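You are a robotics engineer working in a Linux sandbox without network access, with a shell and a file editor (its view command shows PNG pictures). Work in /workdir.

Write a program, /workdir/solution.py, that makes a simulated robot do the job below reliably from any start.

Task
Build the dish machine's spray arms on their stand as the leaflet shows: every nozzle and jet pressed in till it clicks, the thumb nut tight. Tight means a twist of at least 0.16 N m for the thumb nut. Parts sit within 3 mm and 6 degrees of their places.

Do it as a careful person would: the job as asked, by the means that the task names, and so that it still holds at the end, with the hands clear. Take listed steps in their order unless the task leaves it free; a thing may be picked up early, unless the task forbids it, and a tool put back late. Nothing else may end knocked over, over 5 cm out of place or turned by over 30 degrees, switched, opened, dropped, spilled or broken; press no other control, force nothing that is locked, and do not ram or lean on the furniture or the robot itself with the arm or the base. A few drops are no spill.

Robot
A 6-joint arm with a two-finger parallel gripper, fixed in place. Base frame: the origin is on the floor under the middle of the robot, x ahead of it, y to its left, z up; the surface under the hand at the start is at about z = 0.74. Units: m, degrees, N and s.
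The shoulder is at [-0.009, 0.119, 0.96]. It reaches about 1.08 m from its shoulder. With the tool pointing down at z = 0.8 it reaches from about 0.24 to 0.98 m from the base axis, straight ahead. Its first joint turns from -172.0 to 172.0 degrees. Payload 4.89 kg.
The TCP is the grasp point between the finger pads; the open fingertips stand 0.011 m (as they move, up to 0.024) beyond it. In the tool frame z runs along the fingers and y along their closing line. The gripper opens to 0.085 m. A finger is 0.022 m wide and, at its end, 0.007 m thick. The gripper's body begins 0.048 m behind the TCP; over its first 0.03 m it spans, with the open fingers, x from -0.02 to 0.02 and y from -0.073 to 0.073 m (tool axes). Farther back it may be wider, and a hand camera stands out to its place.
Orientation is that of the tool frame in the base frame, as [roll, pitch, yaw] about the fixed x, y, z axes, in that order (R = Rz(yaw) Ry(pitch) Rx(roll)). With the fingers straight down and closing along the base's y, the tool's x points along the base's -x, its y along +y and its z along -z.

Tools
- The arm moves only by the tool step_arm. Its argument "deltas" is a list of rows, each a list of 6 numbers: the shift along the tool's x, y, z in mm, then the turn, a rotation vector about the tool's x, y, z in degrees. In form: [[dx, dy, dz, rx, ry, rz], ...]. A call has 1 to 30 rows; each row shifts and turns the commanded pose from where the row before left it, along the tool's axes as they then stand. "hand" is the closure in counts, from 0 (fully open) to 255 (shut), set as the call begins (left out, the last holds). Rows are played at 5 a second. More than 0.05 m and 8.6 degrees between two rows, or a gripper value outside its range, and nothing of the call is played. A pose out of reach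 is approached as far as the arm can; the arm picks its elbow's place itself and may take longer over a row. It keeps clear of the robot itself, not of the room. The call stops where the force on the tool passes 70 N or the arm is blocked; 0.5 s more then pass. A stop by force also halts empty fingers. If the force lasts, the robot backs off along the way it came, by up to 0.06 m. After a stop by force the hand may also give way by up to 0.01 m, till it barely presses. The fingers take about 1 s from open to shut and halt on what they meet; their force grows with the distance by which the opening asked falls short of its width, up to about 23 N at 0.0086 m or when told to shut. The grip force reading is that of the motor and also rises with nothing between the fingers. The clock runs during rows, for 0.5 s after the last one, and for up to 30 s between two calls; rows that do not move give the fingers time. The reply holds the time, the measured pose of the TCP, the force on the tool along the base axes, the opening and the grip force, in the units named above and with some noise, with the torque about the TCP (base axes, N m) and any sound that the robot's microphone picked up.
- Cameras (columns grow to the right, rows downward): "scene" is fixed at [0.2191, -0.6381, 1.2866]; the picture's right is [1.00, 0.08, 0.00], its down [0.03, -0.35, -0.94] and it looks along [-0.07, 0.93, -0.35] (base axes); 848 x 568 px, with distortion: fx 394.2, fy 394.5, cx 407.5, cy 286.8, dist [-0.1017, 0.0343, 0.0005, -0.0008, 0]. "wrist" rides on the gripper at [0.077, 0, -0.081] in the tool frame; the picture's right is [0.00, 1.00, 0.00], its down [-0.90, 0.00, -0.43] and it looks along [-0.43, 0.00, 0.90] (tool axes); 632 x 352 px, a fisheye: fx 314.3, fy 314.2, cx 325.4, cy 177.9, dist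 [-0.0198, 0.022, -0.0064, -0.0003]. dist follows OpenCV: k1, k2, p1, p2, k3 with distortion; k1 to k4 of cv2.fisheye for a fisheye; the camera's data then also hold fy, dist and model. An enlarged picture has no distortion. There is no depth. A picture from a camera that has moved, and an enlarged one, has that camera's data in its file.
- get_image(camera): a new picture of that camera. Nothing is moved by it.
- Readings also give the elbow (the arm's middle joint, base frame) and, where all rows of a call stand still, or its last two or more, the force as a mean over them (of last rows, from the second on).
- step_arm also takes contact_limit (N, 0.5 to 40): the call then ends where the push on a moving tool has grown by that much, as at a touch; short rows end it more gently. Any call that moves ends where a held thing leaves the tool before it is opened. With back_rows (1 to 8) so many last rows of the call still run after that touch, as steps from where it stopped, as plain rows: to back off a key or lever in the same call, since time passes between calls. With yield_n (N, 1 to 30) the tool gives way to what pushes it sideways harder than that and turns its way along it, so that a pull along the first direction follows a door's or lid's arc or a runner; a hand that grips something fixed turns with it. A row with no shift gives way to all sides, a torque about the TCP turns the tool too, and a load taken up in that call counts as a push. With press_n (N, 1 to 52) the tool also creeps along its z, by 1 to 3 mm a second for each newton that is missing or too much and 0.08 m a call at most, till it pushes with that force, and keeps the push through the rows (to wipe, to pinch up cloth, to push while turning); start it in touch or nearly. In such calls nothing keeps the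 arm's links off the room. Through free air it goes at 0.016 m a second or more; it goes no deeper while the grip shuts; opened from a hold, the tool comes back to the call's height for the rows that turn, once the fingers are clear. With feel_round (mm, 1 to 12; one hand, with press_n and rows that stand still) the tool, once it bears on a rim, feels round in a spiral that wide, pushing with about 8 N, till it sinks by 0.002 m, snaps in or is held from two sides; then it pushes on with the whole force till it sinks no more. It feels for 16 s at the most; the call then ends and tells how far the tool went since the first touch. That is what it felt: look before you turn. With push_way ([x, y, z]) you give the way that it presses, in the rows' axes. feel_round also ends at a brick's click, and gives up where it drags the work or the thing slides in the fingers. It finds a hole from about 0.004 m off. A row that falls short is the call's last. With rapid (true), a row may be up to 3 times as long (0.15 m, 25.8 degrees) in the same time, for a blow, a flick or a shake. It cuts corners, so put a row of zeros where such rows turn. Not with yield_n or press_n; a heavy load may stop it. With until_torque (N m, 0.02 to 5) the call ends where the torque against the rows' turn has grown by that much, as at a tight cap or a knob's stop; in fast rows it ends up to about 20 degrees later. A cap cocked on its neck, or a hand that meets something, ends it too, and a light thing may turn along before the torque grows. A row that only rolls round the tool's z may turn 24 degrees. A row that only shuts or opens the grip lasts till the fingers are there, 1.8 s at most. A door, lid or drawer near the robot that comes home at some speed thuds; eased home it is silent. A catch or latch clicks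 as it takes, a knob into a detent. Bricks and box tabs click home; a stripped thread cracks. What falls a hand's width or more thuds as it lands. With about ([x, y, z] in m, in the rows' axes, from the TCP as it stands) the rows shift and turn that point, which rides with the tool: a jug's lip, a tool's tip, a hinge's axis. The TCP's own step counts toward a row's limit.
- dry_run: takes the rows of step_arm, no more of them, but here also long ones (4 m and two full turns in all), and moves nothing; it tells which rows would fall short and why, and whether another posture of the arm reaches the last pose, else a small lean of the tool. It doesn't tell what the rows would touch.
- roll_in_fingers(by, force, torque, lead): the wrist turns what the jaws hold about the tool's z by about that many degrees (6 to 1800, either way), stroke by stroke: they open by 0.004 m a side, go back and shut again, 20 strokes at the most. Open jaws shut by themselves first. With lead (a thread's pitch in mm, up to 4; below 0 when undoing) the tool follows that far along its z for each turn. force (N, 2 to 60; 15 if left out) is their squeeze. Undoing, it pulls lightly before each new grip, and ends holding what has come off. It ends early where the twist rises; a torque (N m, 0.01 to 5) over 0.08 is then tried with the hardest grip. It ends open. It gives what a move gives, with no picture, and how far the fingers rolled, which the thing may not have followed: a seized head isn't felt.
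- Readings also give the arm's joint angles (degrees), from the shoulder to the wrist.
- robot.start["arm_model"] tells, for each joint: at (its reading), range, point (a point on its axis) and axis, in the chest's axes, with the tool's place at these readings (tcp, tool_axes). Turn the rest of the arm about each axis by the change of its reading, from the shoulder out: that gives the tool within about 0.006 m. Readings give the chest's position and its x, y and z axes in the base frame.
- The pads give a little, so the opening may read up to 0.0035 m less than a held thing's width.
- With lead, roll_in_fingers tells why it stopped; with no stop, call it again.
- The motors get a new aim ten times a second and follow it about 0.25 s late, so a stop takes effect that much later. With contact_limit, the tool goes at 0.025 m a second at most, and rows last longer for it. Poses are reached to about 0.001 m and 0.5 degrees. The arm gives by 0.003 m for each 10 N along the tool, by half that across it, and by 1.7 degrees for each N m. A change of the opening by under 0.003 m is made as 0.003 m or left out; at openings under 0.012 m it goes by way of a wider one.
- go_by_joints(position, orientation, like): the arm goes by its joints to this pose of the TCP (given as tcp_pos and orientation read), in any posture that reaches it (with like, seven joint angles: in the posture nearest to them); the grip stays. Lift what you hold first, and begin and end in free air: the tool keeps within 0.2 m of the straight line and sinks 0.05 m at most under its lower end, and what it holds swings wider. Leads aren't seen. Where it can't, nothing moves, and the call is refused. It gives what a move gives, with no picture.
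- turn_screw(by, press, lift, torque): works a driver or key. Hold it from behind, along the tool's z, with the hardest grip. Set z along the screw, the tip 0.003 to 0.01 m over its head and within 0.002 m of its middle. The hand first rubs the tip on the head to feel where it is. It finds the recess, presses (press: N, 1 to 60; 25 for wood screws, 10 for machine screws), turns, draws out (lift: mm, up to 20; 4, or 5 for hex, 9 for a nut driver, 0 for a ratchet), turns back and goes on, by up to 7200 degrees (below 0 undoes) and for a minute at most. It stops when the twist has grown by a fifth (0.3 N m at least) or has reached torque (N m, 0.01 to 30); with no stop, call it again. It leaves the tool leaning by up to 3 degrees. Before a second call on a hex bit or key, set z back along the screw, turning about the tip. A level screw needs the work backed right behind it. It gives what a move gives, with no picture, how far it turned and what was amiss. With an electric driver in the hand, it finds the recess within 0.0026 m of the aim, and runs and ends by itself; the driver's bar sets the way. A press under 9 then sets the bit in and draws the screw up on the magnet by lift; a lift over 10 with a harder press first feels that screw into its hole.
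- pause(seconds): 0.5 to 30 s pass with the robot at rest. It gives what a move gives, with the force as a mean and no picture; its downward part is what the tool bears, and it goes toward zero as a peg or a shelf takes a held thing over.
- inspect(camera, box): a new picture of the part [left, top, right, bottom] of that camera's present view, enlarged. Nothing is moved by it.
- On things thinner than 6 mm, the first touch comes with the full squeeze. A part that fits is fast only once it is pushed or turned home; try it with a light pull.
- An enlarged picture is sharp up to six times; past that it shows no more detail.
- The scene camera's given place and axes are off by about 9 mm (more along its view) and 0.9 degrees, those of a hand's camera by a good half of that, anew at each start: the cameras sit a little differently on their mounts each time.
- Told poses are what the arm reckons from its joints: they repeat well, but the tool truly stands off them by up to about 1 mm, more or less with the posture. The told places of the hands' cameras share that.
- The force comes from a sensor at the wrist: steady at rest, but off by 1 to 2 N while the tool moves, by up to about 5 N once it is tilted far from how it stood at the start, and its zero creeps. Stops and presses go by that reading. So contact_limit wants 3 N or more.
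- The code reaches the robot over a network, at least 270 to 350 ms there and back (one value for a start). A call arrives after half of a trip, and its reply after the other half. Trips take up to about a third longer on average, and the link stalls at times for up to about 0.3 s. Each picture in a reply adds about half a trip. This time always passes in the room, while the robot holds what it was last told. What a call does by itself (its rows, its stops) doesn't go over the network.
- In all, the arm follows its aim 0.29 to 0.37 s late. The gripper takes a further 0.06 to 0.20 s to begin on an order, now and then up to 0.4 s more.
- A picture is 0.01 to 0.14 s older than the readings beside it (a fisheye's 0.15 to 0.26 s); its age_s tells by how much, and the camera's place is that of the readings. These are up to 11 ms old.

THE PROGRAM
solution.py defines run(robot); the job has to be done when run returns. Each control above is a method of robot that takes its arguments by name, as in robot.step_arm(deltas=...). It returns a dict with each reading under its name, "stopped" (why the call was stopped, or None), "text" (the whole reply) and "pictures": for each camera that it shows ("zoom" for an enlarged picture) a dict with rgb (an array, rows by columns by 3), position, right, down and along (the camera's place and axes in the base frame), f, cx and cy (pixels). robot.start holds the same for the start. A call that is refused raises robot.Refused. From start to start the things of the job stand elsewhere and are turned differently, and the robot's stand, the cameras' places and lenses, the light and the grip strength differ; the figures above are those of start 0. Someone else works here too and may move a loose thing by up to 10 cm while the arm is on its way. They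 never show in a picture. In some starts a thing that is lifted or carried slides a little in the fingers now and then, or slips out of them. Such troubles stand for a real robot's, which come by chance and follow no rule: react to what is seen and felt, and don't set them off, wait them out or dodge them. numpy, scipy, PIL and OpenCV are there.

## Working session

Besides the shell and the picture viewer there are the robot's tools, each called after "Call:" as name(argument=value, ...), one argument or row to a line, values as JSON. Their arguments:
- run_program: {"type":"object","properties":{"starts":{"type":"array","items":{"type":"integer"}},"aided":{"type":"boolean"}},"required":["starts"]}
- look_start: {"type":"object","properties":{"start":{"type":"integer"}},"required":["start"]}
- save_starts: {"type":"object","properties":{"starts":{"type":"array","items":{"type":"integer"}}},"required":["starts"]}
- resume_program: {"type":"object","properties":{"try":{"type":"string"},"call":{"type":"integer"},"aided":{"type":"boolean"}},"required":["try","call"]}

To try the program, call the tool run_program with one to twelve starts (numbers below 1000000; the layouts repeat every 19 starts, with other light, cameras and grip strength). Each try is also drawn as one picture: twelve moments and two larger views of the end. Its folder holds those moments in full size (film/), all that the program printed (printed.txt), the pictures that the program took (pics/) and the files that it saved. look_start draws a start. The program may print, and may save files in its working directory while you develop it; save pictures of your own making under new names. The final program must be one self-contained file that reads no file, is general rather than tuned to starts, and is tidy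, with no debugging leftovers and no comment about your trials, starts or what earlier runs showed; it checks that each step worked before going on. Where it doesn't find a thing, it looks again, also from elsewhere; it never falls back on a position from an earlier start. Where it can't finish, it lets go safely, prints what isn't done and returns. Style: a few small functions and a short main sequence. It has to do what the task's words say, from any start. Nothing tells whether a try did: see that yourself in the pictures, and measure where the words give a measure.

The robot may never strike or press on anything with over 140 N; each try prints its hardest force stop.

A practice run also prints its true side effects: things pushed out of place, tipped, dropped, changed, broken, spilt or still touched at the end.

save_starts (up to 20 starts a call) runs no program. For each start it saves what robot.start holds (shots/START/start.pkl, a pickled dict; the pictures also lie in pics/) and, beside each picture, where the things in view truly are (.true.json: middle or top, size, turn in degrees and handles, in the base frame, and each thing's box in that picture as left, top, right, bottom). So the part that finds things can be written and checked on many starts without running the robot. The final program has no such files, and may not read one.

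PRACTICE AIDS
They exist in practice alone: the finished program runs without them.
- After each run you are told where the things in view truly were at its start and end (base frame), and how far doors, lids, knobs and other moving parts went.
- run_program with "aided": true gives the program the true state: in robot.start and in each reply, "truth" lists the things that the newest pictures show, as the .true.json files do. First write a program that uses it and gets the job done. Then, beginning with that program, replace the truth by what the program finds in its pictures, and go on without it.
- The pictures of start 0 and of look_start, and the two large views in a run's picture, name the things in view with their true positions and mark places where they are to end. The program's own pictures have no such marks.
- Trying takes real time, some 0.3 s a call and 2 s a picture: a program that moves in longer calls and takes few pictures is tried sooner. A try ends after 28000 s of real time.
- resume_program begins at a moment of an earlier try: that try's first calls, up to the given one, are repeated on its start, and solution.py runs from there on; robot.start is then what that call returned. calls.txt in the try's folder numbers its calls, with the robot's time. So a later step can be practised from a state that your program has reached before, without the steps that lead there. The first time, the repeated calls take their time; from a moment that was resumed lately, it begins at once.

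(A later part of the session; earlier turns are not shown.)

View /workdir/v/e6.png

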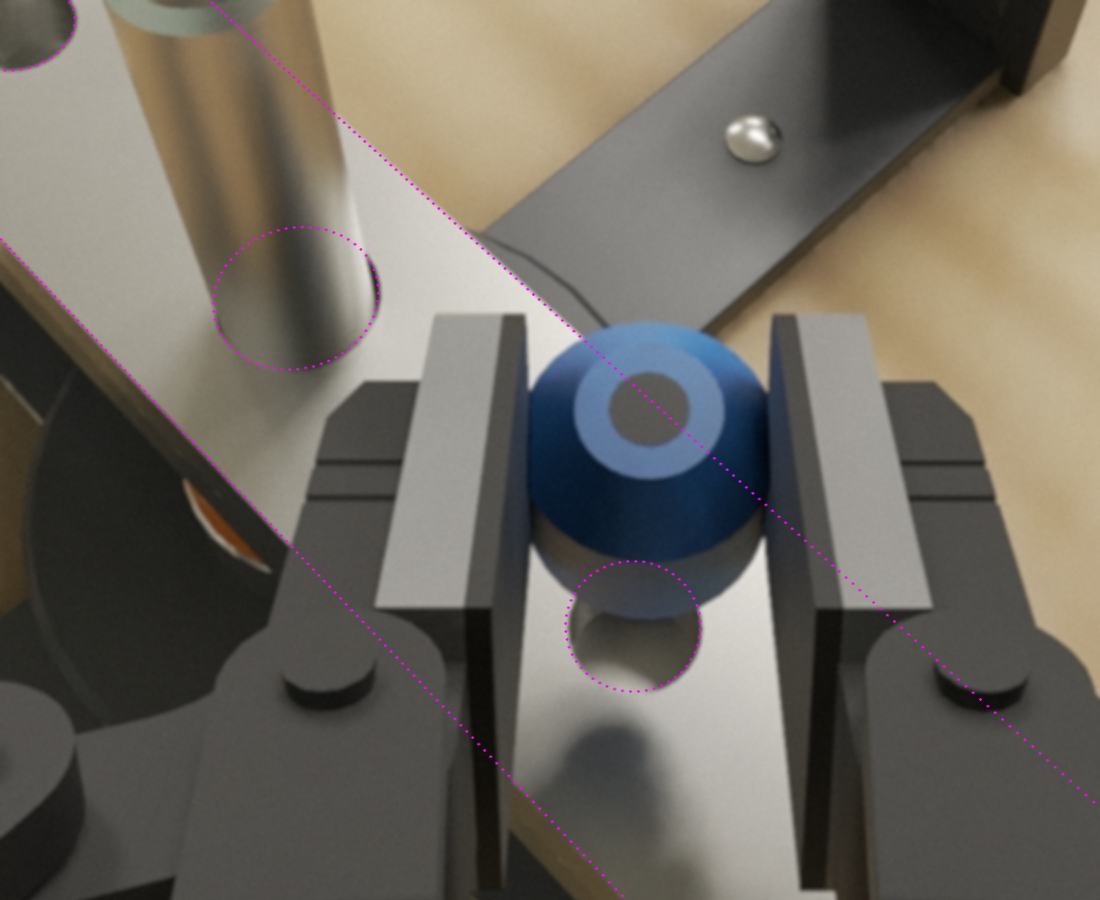

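```bash
cd /workdir && wc -l dev/src/*.py dev/tails/*.py && cat dev/build.sh && cat dev/src/00_head.py dev/src/10_shapes.py
```

```text
  110 dev/src/00_head.py
  176 dev/src/10_shapes.py
  228 dev/src/20_vision.py
  143 dev/src/30_detect.py
  140 dev/src/35_bench.py
  145 dev/src/40_arm.py
   94 dev/src/50_plan.py
  170 dev/src/55_grip.py
  155 dev/src/60_job.py
  309 dev/src/70_handle.py
    7 dev/tails/bare.py
   34 dev/tails/calib.py
   58 dev/tails/exp1.py
   53 dev/tails/log.py
   17 dev/tails/probe.py
   26 dev/tails/survey0.py
   15 dev/tails/survey1.py
   73 dev/tails/trace.py
   39 dev/tails/track.py
 1992 total
#!/bin/bash
# build.sh [tail.py ...] : solution.py = src + tails ; dev/lib.py = src
cd /workdir; cat dev/src/*.py > dev/lib.py; cat dev/lib.py "$@" > solution.py; python3 -m py_compile solution.py
"""Builds the dish machine's spray arms on their stand.

The hand camera maps the bench and is calibrated on the stand. Each part is measured by fitting
its known shape to the edges in a picture, gripped from a direction that is clear, measured again
in the hand, seated and checked. Lengths are in mm, angles in degrees and poses are 4 x 4 matrices.
"""
import re
from contextlib import suppress
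from dataclasses import dataclass, field
from functools import cached_property, lru_cache
from itertools import islice, product

import cv2
import numpy as np
from scipy.linalg import block_diag
from scipy.spatial.transform import Rotation

X, Y, Z = np.eye(3)
BENCH_LEVEL = 740.0


class Trouble(Exception):
    """A step did not work out."""


# ---------------------------------------------------------------- geometry

def unit(v):
    return v / np.maximum(np.linalg.norm(v, axis=-1, keepdims=True), 1e-9)


def dot(a, b):
    return np.sum(a * b, axis=-1)


def turn(axis, degrees):
    """The rotation about an axis; either may be an array of many."""
    return Rotation.from_rotvec(np.asarray(degrees, float)[..., None] * axis, degrees=True).as_matrix()


def angle_between(a, b):
    return np.degrees(np.arccos(np.clip(dot(unit(a), unit(b)), -1, 1)))


def swing(a, b):
    """The shortest rotation that takes direction a to direction b."""
    axis = np.cross(a, b)
    if np.linalg.norm(axis) < 1e-6:
        axis = np.cross(a, X if abs(a[0]) < 0.9 else Y)
    return turn(unit(axis), angle_between(a, b))


def pose(place=(0, 0, 0), rotation=np.eye(3)):
    place, rotation = np.asarray(place, float), np.asarray(rotation, float)
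    T = np.zeros(np.broadcast_shapes(place.shape[:-1], rotation.shape[:-2]) + (4, 4))
    T[..., :3, :3], T[..., :3, 3], T[..., 3, 3] = rotation, place, 1
    return T


def flat_pose(place, heading):
    return pose(place, turn(Z, heading))


def aimed(place, heading, lean):
    """A tool pose whose fingers lean from straight down toward a heading, with the camera behind them."""
    return pose(place, turn(Z, heading) @ turn(Y, -np.asarray(lean, float)) @ np.diag([-1.0, 1, -1]))


def between(first, last, share):
    """The pose that share of the way from the first to the last."""
    way = Rotation.from_matrix(first[:3, :3].T @ last[:3, :3]).as_rotvec()
    return pose((1 - share) * first[:3, 3] + share * last[:3, 3],
                first[:3, :3] @ Rotation.from_rotvec(share * way).as_matrix())


def heading_of(v):
    return np.degrees(np.arctan2(v[..., 1], v[..., 0]))


def shifted(T, by):
    return pose(T[..., :3, 3] + by, T[..., :3, :3])


def apply(T, points):
    """The points (one, or rows of them) carried by a pose, or by each of many poses."""
    points = np.asarray(points)
    place = T[..., :3, 3] if points.ndim == 1 else T[..., None, :3, 3]
    return points @ np.swapaxes(T[..., :3, :3], -1, -2) + place


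def inverse(T):
    return np.linalg.inv(T)


def grid(*values):
    """One column for each list of values, with a row for every combination."""
    return [column.ravel() for column in np.meshgrid(*values, indexing="ij")]


def disc(radius):
    size = 2 * int(round(radius)) + 1
    return cv2.getStructuringElement(cv2.MORPH_ELLIPSE, (size, size))


def fill(image, corners, value):
    """Paints the convex hull of the corners."""
    corners = np.round(np.clip(corners, -2e4, 2e4) * 16).astype(np.int32)
    cv2.fillConvexPoly(image, cv2.convexHull(corners), value, cv2.LINE_8, 4)


# ---------------------------------------------------------------- the kit and the gripper

def box(xs, ys, zs):
    return np.array(list(product(xs, ys, zs)), float)


def ring(radius, z, x=0.0, y=0.0, count=40):
    angles = np.linspace(0, 2 * np.pi, count, endpoint=False)
    return np.stack([x + radius * np.cos(angles), y + radius * np.sin(angles), np.full(count, z)], 1)


def turned(*profile, x=0.0, y=0.0):
    """A convex body of revolution through the given (radius, height) pairs."""
    return np.vstack([ring(radius, z, x, y) for radius, z in profile])


def rounded(half_x, half_y, radius, z):
    corner = ring(radius, z, count=24) @ turn(Z, 7.5).T
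    return corner + np.sign(corner) * [half_x - radius, half_y - radius, 0]


@dataclass(eq=False)
class Kind:
    """What all things of one sort share. The origin is under the middle and z is up."""
    name: str
    solids: list                                # convex pieces, each given by its corners
    marks: list = field(default_factory=list)   # closed lines that show as edges
    tint: str = None                            # the picture layer in which the outline shows
    width: float = 0.0                          # across the faces to grip
    band: tuple = (0.0, 0.0)                    # the heights between which those faces run
    faces: int = 0                              # how many ways it can be gripped; 0 if round
    count: int = 1
    seat: float = 0.0                           # the height of its origin on the finished stand
    holes: tuple = ()                           # where an arm takes its plugs
    plate: list = None                          # flat pieces that make up its figure from above

    @property
    def height(self):
        return max(solid[:, 2].max() for solid in self.solids)

    @property
    def middle(self):
        return Z * np.mean(self.band)


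def plug_kind(name, tint, count, seat, stem, head, tip):
    """A nozzle or jet from the (radius, top) of its stem, its head and its tip."""
    solids = [turned((stem[0] - 1.2, 0), (stem[0], 1.2), stem), turned((head[0], stem[1]), head, tip)]
    return Kind(name, solids, [ring(0.55 * tip[0], tip[1])], tint, 2 * head[0], (stem[1], head[1]), 0, count, seat)


def ring_kind(name, tint, radius, height, seat):
    body = turned((radius - 0.6, 0), (radius, 0.6), (radius, height - 0.6), (radius - 0.6, height))
    return Kind(name, [body], [ring(8.4, height)], tint, 2 * radius, (0, height), seat=seat)


def arm_kind(name, size, holes, hole_radius, seat):
    length, width, height = size
    top, holes = rounded(length / 2, width / 2, 5, height), holes + tuple(-x for x in holes)
    marks = [top, ring(8.6, height)] + [ring(hole_radius, height, x) for x in holes]
    return Kind(name, [np.vstack([top, top * [1, 1, 0]])], marks, None, width, (0, height), 2, 1, seat, holes,
                [top])


def nut_kind():
    top = ring(1, 18, count=64)
    top[:, :2] *= 16.55 - 0.45 * np.cos(np.radians(8 * heading_of(top)))[:, None]
    return Kind("thumb nut", [np.vstack([top, top * [1, 1, 0]])], [top, ring(5.4, 18)], None, 32.2, (0, 18), 8,
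                seat=111)


def stand_kind():
    solids = [box((-172, 172), (-22, 22), (0, 6)), box((-16, 16), (-130, 130), (0, 6)),
              turned((40, 0), (40, 7), (39, 8)), turned((18, 8), (18, 20))]
    for s in (1, -1):
        solids += [box((s * 152, s * 166), (-19, 19), (6, 30)), box((-13, 13), (s * 110, s * 124), (6, 86))]
        for t in (1, -1):
            solids += [box((s * 152, s * 166), (t * 19, t * 25), (6, 42)),
                       box((t * 13, t * 19), (s * 110, s * 124), (6, 99))]
    screws = [ring(4, 6.3, x, y) for x, y in ((110, 0), (-110, 0), (0, 75.5), (0, -75.5))]
    return Kind("stand", solids, [ring(18, 20)] + screws, "dark", plate=solids[:3])


def board_kind():
    top = rounded(142, 81, 12, 8)
    sockets = [(x, y, 10.2) for x in (67, 117) for y in (-49, 0, 49)]
    sockets += [(17, y, 8.7) for y in (-49, 0, 49)] + [(-37, -50, 8.7)]
    pegs = [(-38, -2, 6.5), (-42, 45, 6.5), (-106, -37, 4.5), (-107, 42, 6.5)]
    solids = [np.vstack([top, top * [1, 1, 0]])]
    solids += [turned((r, 8), (r, 17), x=x, y=y) for x, y, r in sockets]
    solids += [turned((r, 8), (r, 12), x=x, y=y) for x, y, r in pegs]
    return Kind("nozzle board", solids, [ring(r - 3.5, 17, x, y) for x, y, r in sockets], "white", plate=[top])


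def leaflet_kind():
    """The origin is in the middle of its foot, and it leans back along x."""
    strips = [box((x, x + 10), (-210, 210), (0,)) for x in range(0, 150, 10)]
    sheet = np.array([[0, -210, 2], [0, 210, 2], [148, 210, 258], [148, -210, 258]], float)
    solids = [np.vstack([strip, strip + np.outer(strip[:, 0] * 1.73 + 3, Z)]) for strip in strips]
    return Kind("leaflet", solids, [sheet], plate=[box((0, 40), (-210, 210), (0,))])


STAND, BOARD, LEAFLET, NUT = stand_kind(), board_kind(), leaflet_kind(), nut_kind()
SPINDLE = Kind("spindle", [turned((8, 20), (8, 107)), turned((5, 107), (5, 126))])
BEARING = ring_kind("thrust bearing", "orange", 17, 10, seat=20)
WASH_ARM = arm_kind("wash arm", (340, 36, 22), (50, 96, 142), 6.4, seat=30)
NOZZLE = plug_kind("wash nozzle", "blue", 6, 42, stem=(5.9, 10), head=(10, 22), tip=(5.2, 27))
SLEEVE = ring_kind("spacer sleeve", "dark", 13, 34, seat=52)
RINSE_ARM = arm_kind("rinse arm", (256, 24, 16), (55, 97), 4.9, seat=86)
JET = plug_kind("rinse jet", "red", 4, 93, stem=(4.3, 9), head=(8, 20), tip=(4.2, 25))
WASHER = ring_kind("top washer", "green", 15, 9, seat=102)
ORDER = (BEARING, WASH_ARM, NOZZLE, SLEEVE, RINSE_ARM, JET, WASHER, NUT)
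ARMS = (WASH_ARM, RINSE_ARM)
PLUGS = {NOZZLE: WASH_ARM, JET: RINSE_ARM}
SMALL = tuple(kind for kind in ORDER if kind not in ARMS)


@dataclass(eq=False)
class Thing:
    kind: Kind
    pose: np.ndarray
    seated: bool = False
    view: object = None                         # the picture it was last measured in
    quality: float = 0.0                        # how well its shape matched there
    tries: int = 0                              # how often the hand has gone for it

    @property
    def axis(self):
        return self.pose[:3, 2]

    @property
    def middle(self):
        return apply(self.pose, self.kind.middle)

    @property
    def solids(self):
        return [apply(self.pose, solid) for solid in self.kind.solids]

    @property
    def top(self):
        return max(solid[:, 2].max() for solid in self.solids)


FULL_OPENING = 85.0
PAD_HALF = 11.0


def fingertip(opening):
    """How far the fingertips stand beyond the TCP; the linkage swings them out as it shuts."""
    return np.sqrt(57.5 ** 2 - (opening / 2 - 5.5) ** 2) - 33


def finger_boxes(opening, shut):
    """The space that the fingers sweep from one opening to a smaller one."""
    inner, outer, tip = shut / 2, opening / 2, fingertip(shut)
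    return [b for s in (1, -1) for b in (
        box((-PAD_HALF, PAD_HALF), (s * inner, s * (outer + 7)), (tip - 38, tip)),
        box((-8, 8), (s * (outer + 7), s * (outer + 13)), (tip - 38, tip - 8)),
        box((-19.5, 19.5), (s * inner, s * (outer + 33)), (-48, tip - 38)))]


BODY_BOXES = [box((-20, 20), (-73, 73), (-100, -48)), box((-36, 36), (-36, 36), (-190, -100)),
              box((40, 98), (-13, 13), (-115, -84)), box((-57, -35), (-21, 21), (-118, -78))]


def skin(solids, spacing):
    """Points over the faces of the solids' bounding boxes."""
    points = []
    for solid in solids:
        low, high = solid.min(0), solid.max(0)
        cloud = np.stack(grid(*[np.linspace(a, b, int(np.ceil((b - a) / spacing)) + 1)
                                for a, b in zip(low, high)]), 1)
        points.append(cloud[((cloud == low) | (cloud == high)).any(1)])
    return np.vstack(points).astype(np.float32)
```

```bash
cd /workdir && cat dev/src/20_vision.py dev/src/30_detect.py
```

```text
# ---------------------------------------------------------------- pictures and shape fitting

WOOD_COLOUR = np.array([185.0, 160.0, 112.0])


class Camera:
    """The hand camera: where it is said to sit on the tool, and the error of that."""

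    def __init__(self, start, tool):
        self.lens = start["pictures"]["wrist"]
        self.on_tool = inverse(tool) @ self.told_pose(self.lens)
        self.error, self.gain = np.eye(4), np.ones(3)

    def balance(self, views):
        """Sets the colour gains so that the bench, the yellowest large thing in view, gets a set colour."""
        colours = np.vstack([cv2.blur(view.rgb, (7, 7)).reshape(-1, 3) for view in views]) + 4.0
        colours = colours[colours[:, 1] > 60]
        yellow = np.log(colours[:, 1] / colours[:, 2])
        self.gain = WOOD_COLOUR / np.median(colours[yellow > np.percentile(yellow, 96) - 0.1], 0)
        tint_layer.cache_clear()

    @staticmethod
    def told_pose(picture):
        axes = np.stack([picture["right"], picture["down"], picture["along"]], 1)
        return pose(np.array(picture["position"]) * 1000, Rotation.from_matrix(axes).as_matrix())

    def box_around(self, tool, target, half_width):
        """The part of the fisheye picture that shows the target and that much on each side."""
        ray = apply(inverse(tool @ self.on_tool), target)
        rows, columns = self.lens["rgb"].shape[:2]
        u, v = unit(ray[:2]) * np.radians(angle_between(ray, Z)) * self.lens["f"] + [self.lens["cx"], self.lens["cy"]]
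        half = min(np.arctan2(half_width, np.linalg.norm(ray)) * self.lens["f"], columns / 2 - 1)
        u, v = np.clip(u, half, columns - half), np.clip(v, 12, rows - 12)
        return [int(u - half), int(v - 12), int(u + half), int(v + 12)]


class View:
    """An enlarged, and so undistorted, picture from the hand camera."""

    def __init__(self, picture, camera, opening):
        self.camera, self.told, self.opening = camera, camera.told_pose(picture), opening
        self.rgb, self.f = picture["rgb"], picture["f"]
        self.centre = np.array([picture["cx"], picture["cy"]])
        self.tool = self.told @ inverse(camera.on_tool)
        self.size = np.array(self.rgb.shape[1::-1])

    @property
    def pose(self):
        return self.told @ self.camera.error

    @property
    def from_base(self):
        return inverse(self.pose)

    def project(self, points):
        local = apply(self.from_base, points)
        return self.centre + self.f * local[..., :2] / np.maximum(local[..., 2:], 5)

    def on_level(self, pixels, z):
        """Where the rays through these pixels meet the height z."""
        flat = (np.asarray(pixels, float) - self.centre) / self.f
        rays = np.concatenate([flat, np.ones_like(flat[..., :1])], -1) @ self.pose[:3, :3].T
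        return self.pose[:3, 3] + rays * (z - self.pose[2, 3]) / np.minimum(rays[..., 2:], -1e-3)

    def scale(self, point):
        """Pixels for each mm at that point."""
        return self.f / max(apply(self.from_base, point)[2], 5)

    def mask(self, solids, grow=0.0):
        image = np.zeros(self.rgb.shape[:2], np.uint8)
        for solid in solids:
            if (apply(self.from_base, solid)[:, 2] > 5).any():
                fill(image, self.project(solid), 1)
        return (cv2.dilate(image, disc(grow)) if grow >= 1 else image) > 0

    @cached_property
    def hand(self):
        """Where the gripper hides the bench."""
        half, tip = self.opening / 2, fingertip(self.opening)
        links = [np.vstack([box((-20, 20), (s * half, s * (half + 35)), (tip - 36,)),
                            box((-20, 20), (s * 6, s * 73), (-55,))]) for s in (1, -1)]
        solids = finger_boxes(self.opening, self.opening) + links + [box((-20, 20), (-73, 73), (-55, -46))]
        return self.mask([apply(self.tool, solid) for solid in solids], min(self.f * 0.02, 25))

    def cover(self, things, z):
        """Where the gripper or one of the things hides what lies at the height z."""
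        solids = [np.c_[solid[:, :2], np.maximum(solid[:, 2], z)]
                  for thing in things for solid in thing.solids if solid[:, 2].max() > z]
        return self.hand | self.mask(solids, 1 + self.f / 400)

    def shows(self, pixels, hidden=None, border=2):
        inside = ((pixels > border) & (pixels < self.size - 1 - border)).all(-1)
        if hidden is None:
            return inside
        u, v = np.moveaxis(np.clip(pixels, 0, self.size - 1).astype(int), -1, 0)
        return inside & ~hidden[v, u]

    def layer(self, tint):
        return tint_layer(self, tint)

    def stain(self, tint):
        """Which pixels have that tint."""
        red, green, blue = cv2.split(self.layer("log"))
        return {"blue": lambda: blue - red > 0.3,
                "red": lambda: (red - green > 0.5) & (green - blue < 0.45),
                "green": lambda: (green - red > 0.22) & (green - blue > 0.22),
                "orange": lambda: (red - blue > 0.85) & (green - blue > 0.55) & (red > np.log(110)),
                "dark": lambda: np.maximum(red, blue) < np.log(105)}[tint]()


@lru_cache(maxsize=24)
def tint_layer(view, tint):
    """The picture as a layer that is high on things of one tint; "log" keeps all three colours."""
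    rgb = cv2.GaussianBlur((view.rgb * view.camera.gain).astype(np.float32), (0, 0), 0.9)
    red, green, blue = cv2.split(rgb)
    return {"log": lambda: np.log(rgb + 12), "blue": lambda: (blue - red) / 120, "red": lambda: (red - green) / 100,
            "green": lambda: (green - red) / 90, "orange": lambda: (red - blue - 0.4 * green) / 100,
            "dark": lambda: -np.sqrt(red + green) / 5, "white": lambda: blue / 100,
            "wood": lambda: np.clip((np.log((green + 4) / (blue + 4)) - 0.21) / 0.04, -1, 1)}[tint]()


def trace(view, T, corners, spacing):
    """Points along a closed line of a thing's corners, with their pixels and the normals there."""
    loop = np.vstack([corners, corners[:1]])
    pixels = view.project(apply(T, loop))
    steps = np.diff(pixels, axis=0)
    run = np.r_[0, np.cumsum(np.linalg.norm(steps, axis=1) + 1e-6)]
    at = np.linspace(0, run[-1], max(int(run[-1] / spacing), 12), endpoint=False)
    points = np.stack([np.interp(at, run, column) for column in loop.T], 1)
    normals = unit(steps[np.searchsorted(run, at, "right") - 1] @ [[0, -1], [1, 0]])
    return points, view.project(apply(T, points)), normals


def outline(view, kind, T, spacing):
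    """Points on the silhouette of a thing, with their pixels and outward normals."""
    hulls, parts = [], []
    for solid in kind.solids:
        pixels = view.project(apply(T, solid))
        order = cv2.convexHull(pixels.astype(np.float32), returnPoints=False)[:, 0]
        normals = unit((np.roll(pixels[order], -1, 0) - pixels[order]) @ [[0, -1], [1, 0]])
        hulls.append((normals, dot(normals, pixels[order])))
        parts.append(trace(view, T, solid[order], spacing))
    points, pixels, normals = (np.vstack(column) for column in zip(*parts))
    outside = np.all([((pixels + 0.4 * normals) @ n.T - c).max(1) > 0 for n, c in hulls], 0)
    return points[outside], pixels[outside], normals[outside]


def edge_offsets(layer, pixels, normals, span):
    """How far along each normal the nearest strong edge lies, and how strong it is."""
    step = max(1.0, span / 10)
    ticks = np.arange(-np.ceil(span / step) - 2, np.ceil(span / step) + 3) * step
    line = pixels[:, None] + ticks[:, None] * normals[:, None]
    sides = [line + side * (normals @ [[0, 1], [-1, 0]])[:, None] for side in (-2, 0, 2)]
    values = np.mean([cv2.remap(layer, side.astype(np.float32), None, cv2.INTER_LINEAR,
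                                borderMode=cv2.BORDER_REPLICATE) for side in sides], 0)
    fall = values[:, :-2] - values[:, 2:]
    strength = np.linalg.norm(fall, axis=2) if fall.ndim == 3 else fall
    before, here, after = strength[:, :-2], strength[:, 1:-1], strength[:, 2:]
    peaks = here * (here >= before) * (here >= after) * np.exp(-0.7 * (ticks[2:-2] / span) ** 2)
    best = np.arange(len(pixels)), peaks.argmax(1)
    bend = np.maximum(2 * here[best] - before[best] - after[best], 1e-6)
    return ticks[2:-2][best[1]] + step * np.clip((after[best] - before[best]) / bend / 2, -1, 1), peaks[best]


def match_edges(view, kind, T, reach, hidden):
    """Pairs points of the shape with edges within reach: points, edge pixels, normals and weights."""
    scale = view.scale(T[:3, 3])
    span, spacing = max(reach * scale, 2.5), max(scale * 0.8, 4.0)
    lines = [(outline(view, kind, T, spacing), kind.tint)] if kind.tint else []
    if kind.marks and dot(T[:3, 2], unit(view.pose[:3, 3] - T[:3, 3])) > 0.3:
        traced = [trace(view, T, mark, spacing / 2) for mark in kind.marks]
        lines.append(([np.vstack(column) for column in zip(*traced)], "log"))
    found = [np.zeros((0, 8))]
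    for (points, pixels, normals), tint in lines:
        seen = view.shows(pixels, hidden)
        if seen.any():
            offsets, strength = edge_offsets(view.layer(tint), pixels[seen], normals[seen], span)
            edges = pixels[seen] + offsets[:, None] * normals[seen]
            found.append(np.c_[points[seen], edges, normals[seen], np.clip(strength / 0.1 - 0.3, 0, 1)])
    found = np.vstack(found)
    return found[:, :3], found[:, 3:5], found[:, 5:7], found[:, 7]


def misfit(view, T, centre, swell, match):
    """The points' distances from their edges in pixels, and how these change with the thing, camera and swell."""
    points, edges, normals, _ = match
    world, axes = apply(T, points), view.pose[:3, :3]
    local = apply(view.from_base, world)
    scale = view.f / local[:, 2]
    slope = np.c_[normals, -dot(normals, local[:, :2]) / local[:, 2]] * scale[:, None]
    pull = slope @ axes.T
    jacobian = np.c_[pull, np.cross(world - centre, pull), -slope, -np.cross(local, slope), scale]
    return dot(view.project(world) - edges, normals) + swell * scale, jacobian


def fit(views, kind, T, doubt, reaches, hidden=None, up=Z, calibrate=False):
    """Fits a shape to pictures, from the pose T on. Returns the pose and the share of its edges found.

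    doubt is how far T may be off: across and along the direction up, in tilt from it and in heading about it.
    The last unknown is the swell, by which blur and reflections move all edges outward.
    """
    hidden = hidden or [None] * len(views)
    side, height, tilt, heading = doubt
    mount = [12, 12, 12, 0.02, 0.02, 0.02] if calibrate else [1e-6] * 6
    axes = block_diag(swing(Z, up), swing(Z, up), np.eye(7))
    prior = axes * np.r_[side, side, height, np.radians([tilt, tilt, heading]), mount, 0.2] ** -2.0 @ axes.T
    moved, camera = np.zeros(13), views[0].camera
    for reach in reaches:
        matches = [match_edges(view, kind, T, reach, mask) for view, mask in zip(views, hidden)]
        for narrowing in (0.5, 0.25, 0.15):
            centre, normal, gradient = apply(T, kind.middle), prior.copy(), prior @ moved
            for view, match in zip(views, matches):
                error, jacobian = misfit(view, T, centre, moved[12], match)
                width = max(reach * view.scale(centre) * narrowing, 0.6)
                weight = match[3] / (width ** 2 + error ** 2) * min(1.0, 60 / max(len(error), 1))
                normal += jacobian.T * weight @ jacobian
                gradient += jacobian.T @ (weight * error)
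            step = -np.linalg.solve(normal, gradient)
            moved += step
            T = pose(centre + step[:3], Rotation.from_rotvec(step[3:6]).as_matrix()) @ shifted(T, -centre)
            if calibrate:
                camera.error = camera.error @ pose(step[6:9], Rotation.from_rotvec(step[9:12]).as_matrix())
    errors = [np.abs(misfit(view, T, centre, moved[12], match)[0]) / max(0.4 * view.scale(centre), 1.2)
              for view, match in zip(views, matches)]
    hits = np.concatenate([match[3] * (error < 1) for match, error in zip(matches, errors)])
    return T, (hits.mean() if len(hits) > 15 else 0.0)


# ---------------------------------------------------------------- finding things

class Patch:
    """A square of the bench's plane in cells; x runs along the columns and y along the rows."""

    def __init__(self, centre, half, cell):
        self.corner, self.cell, self.count = np.asarray(centre)[:2] - half, cell, int(2 * half / cell) + 1

    def blank(self):
        return np.zeros((self.count, self.count), np.float32)

    def cells(self, points):
        return (points[..., :2] - self.corner) / self.cell

    def points(self, cells, z):
        flat = self.corner + np.asarray(cells) * self.cell
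        return np.concatenate([flat, np.full_like(flat[..., :1], z)], -1)

    def read(self, image, points):
        columns, rows = np.moveaxis(np.clip(self.cells(points) + 0.5, 0, self.count - 1).astype(np.int32), -1, 0)
        return image[rows, columns]

    def mask(self, solids):
        image = self.blank()
        for solid in solids:
            fill(image, self.cells(solid), 1)
        return image

    def wood(self, views, things, z):
        """The plane at height z as the views show it: 1 for wood, -1 for anything else, 0 if unseen."""
        points = self.points(np.indices((self.count, self.count))[::-1].transpose(1, 2, 0), z)
        total, weights = self.blank(), self.blank()
        for view in views:
            pixels = view.project(points).astype(np.float32)
            rays = points - view.pose[:3, 3]
            seen = view.shows(pixels, view.cover(things, z - 25))
            weight = seen * (view.f * rays[..., 2] / dot(rays, rays)) ** 4
            total += weight * cv2.remap(view.layer("wood"), pixels, None, cv2.INTER_LINEAR)
            weights += weight
        return total / (weights + 1e-4)


def figure_matches(wood, patch, kind, headings):
    """For each heading, where the kind's figure best stands out from the wood: (score, cell, heading)."""
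    reach = max(np.linalg.norm(piece[:, :2], axis=1).max() for piece in kind.plate)
    stencil = Patch((0, 0), patch.cell * np.ceil((reach + 25) / patch.cell), patch.cell)
    for heading in headings:
        inside = stencil.mask([piece @ turn(Z, heading).T for piece in kind.plate])
        around = cv2.dilate(inside, disc(18 / patch.cell)) - cv2.dilate(inside, disc(5 / patch.cell))
        if kind is LEAFLET:
            around *= 1 - stencil.mask([box((0, 80), (-250, 250), (0,)) @ turn(Z, heading).T])
        scores = [cv2.filter2D(wood, -1, part / abs(part.sum()), borderType=cv2.BORDER_CONSTANT)
                  for part in (around, -inside)]
        _, score, _, cell = cv2.minMaxLoc(np.minimum(*scores) + 0.5 * np.maximum(*scores))
        yield score / 1.5, cell, heading


def find_large(views, kind, known, patch, level, headings=range(0, 180, 3)):
    """Looks for the stand, the board, the leaflet or an arm; returns None if it does not show."""
    top = level + max(piece[:, 2].max() for piece in kind.plate)
    score, cell, heading = max(figure_matches(patch.wood(views, known, top), patch, kind, headings))
    if score < 0.45:
        return None
    place = patch.points(cell, level)
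    views = [view for view in views if view.shows(view.project(place), border=-300)]
    hidden = [view.cover(known, top) for view in views]
    fits = [fit(views, kind, flat_pose(place, heading + flip), (8, 0.05, 0.02, 4), (8, 6, 4, 2.5), hidden)
            for flip in ((0, 180) if kind is BOARD else (0,))]
    T, support = max(fits, key=lambda result: result[1])
    return Thing(kind, T) if support > (0.6 if kind in ARMS else 0.3) else None


def resting_poses(kind):
    """The ways in which a small part can rest, as poses with the bench at z = 0 under its middle."""
    rotations, heights = [np.eye(3)], [kind.middle[2]]
    if kind in PLUGS:
        rotations, heights = rotations + [turn(X, 180)], heights + [kind.height - kind.middle[2]]
    if kind in PLUGS or kind is SLEEVE:
        lying = list(turn(Z, np.arange(0, 360 if kind in PLUGS else 180, 15)) @ turn(Y, 90))
        rotations, heights = rotations + lying, heights + [kind.width / 2] * len(lying)
    return pose(np.outer(heights, Z), np.array(rotations)) @ pose(-kind.middle)


def blobs(view, kind, taken):
    """Where the picture has the kind's colour, with holes filled. For the nut, where it is not wood."""
    stain = (view.stain(kind.tint) if kind.tint else view.layer("wood") < 0) & ~taken
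    contours = cv2.findContours(stain.astype(np.uint8), cv2.RETR_EXTERNAL, cv2.CHAIN_APPROX_SIMPLE)[0]
    return cv2.drawContours(np.zeros(stain.shape, np.uint8), contours, -1, 1, -1) > 0


def figure(view, kind, T):
    """The pixels on which a thing's colour is to be expected. The nut's sides mirror what is around it."""
    return view.mask([apply(T, solid) for solid in (kind.solids if kind.tint else kind.marks)])


def likeness(view, kind, T, stain, hidden):
    """The share of a thing's figure that has its colour, and the share of the figure that is in view."""
    pixels = view.project(apply(T, np.vstack(kind.solids))).astype(np.float32)
    shown = figure(view, kind, T) & ~hidden
    whole = cv2.contourArea(cv2.convexHull(pixels))
    return np.count_nonzero(shown & stain) / (np.count_nonzero(shown) + 1), np.count_nonzero(shown) / (whole + 1)


def thick_spots(view, kind, stain, level):
    """The middles of the blobs that are thick enough to be such a part, thickest first."""
    depth = cv2.distanceTransform(stain.astype(np.uint8), cv2.DIST_L2, 5)
    for _ in range(30):
        _, radius, _, pixel = cv2.minMaxLoc(depth)
        if radius < 2:
            return
        expected = kind.width / 2 * view.scale(view.on_level(pixel, level))
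        cv2.circle(depth, pixel, int(max(radius, expected) * 1.3), 0, -1)
        if 0.5 * expected < radius < 1.6 * expected:
            yield pixel


def dark_holes(view, stain, level):
    """Dark spots of the size of the nut's hole, darkest first."""
    size = 5 * view.scale(view.on_level(view.size / 2, level))
    shade = view.layer("log")[..., 1]
    depth = (cv2.GaussianBlur(shade, (0, 0), 1.6 * size) - cv2.GaussianBlur(shade, (0, 0), 0.5 * size))
    depth *= cv2.blur(stain.astype(np.float32), (int(4 * size),) * 2) > 0.6
    for _ in range(8):
        _, contrast, _, pixel = cv2.minMaxLoc(depth)
        if contrast < 0.12:
            return
        cv2.circle(depth, pixel, int(2.5 * size), 0, -1)
        yield pixel


def best_match(view, kind, guesses, stain, hidden):
    """Fits the guesses that cover the most of the colour; returns the best pose and its quality."""
    def gain(T):
        shown = figure(view, kind, T) & ~hidden
        return (2 * np.count_nonzero(shown & stain) - np.count_nonzero(shown)) / view.scale(T[:3, 3]) ** 2

    results = []
    for guess in sorted(guesses, key=gain, reverse=True)[:3]:
        T, support = fit([view], kind, guess, (4, 0.5, 1 if kind is NUT else 8, 15), (4, 2, 1.2), [hidden])
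        results.append((support * likeness(view, kind, T, stain, hidden)[0], T))
    return max(results, key=lambda result: result[0])
```

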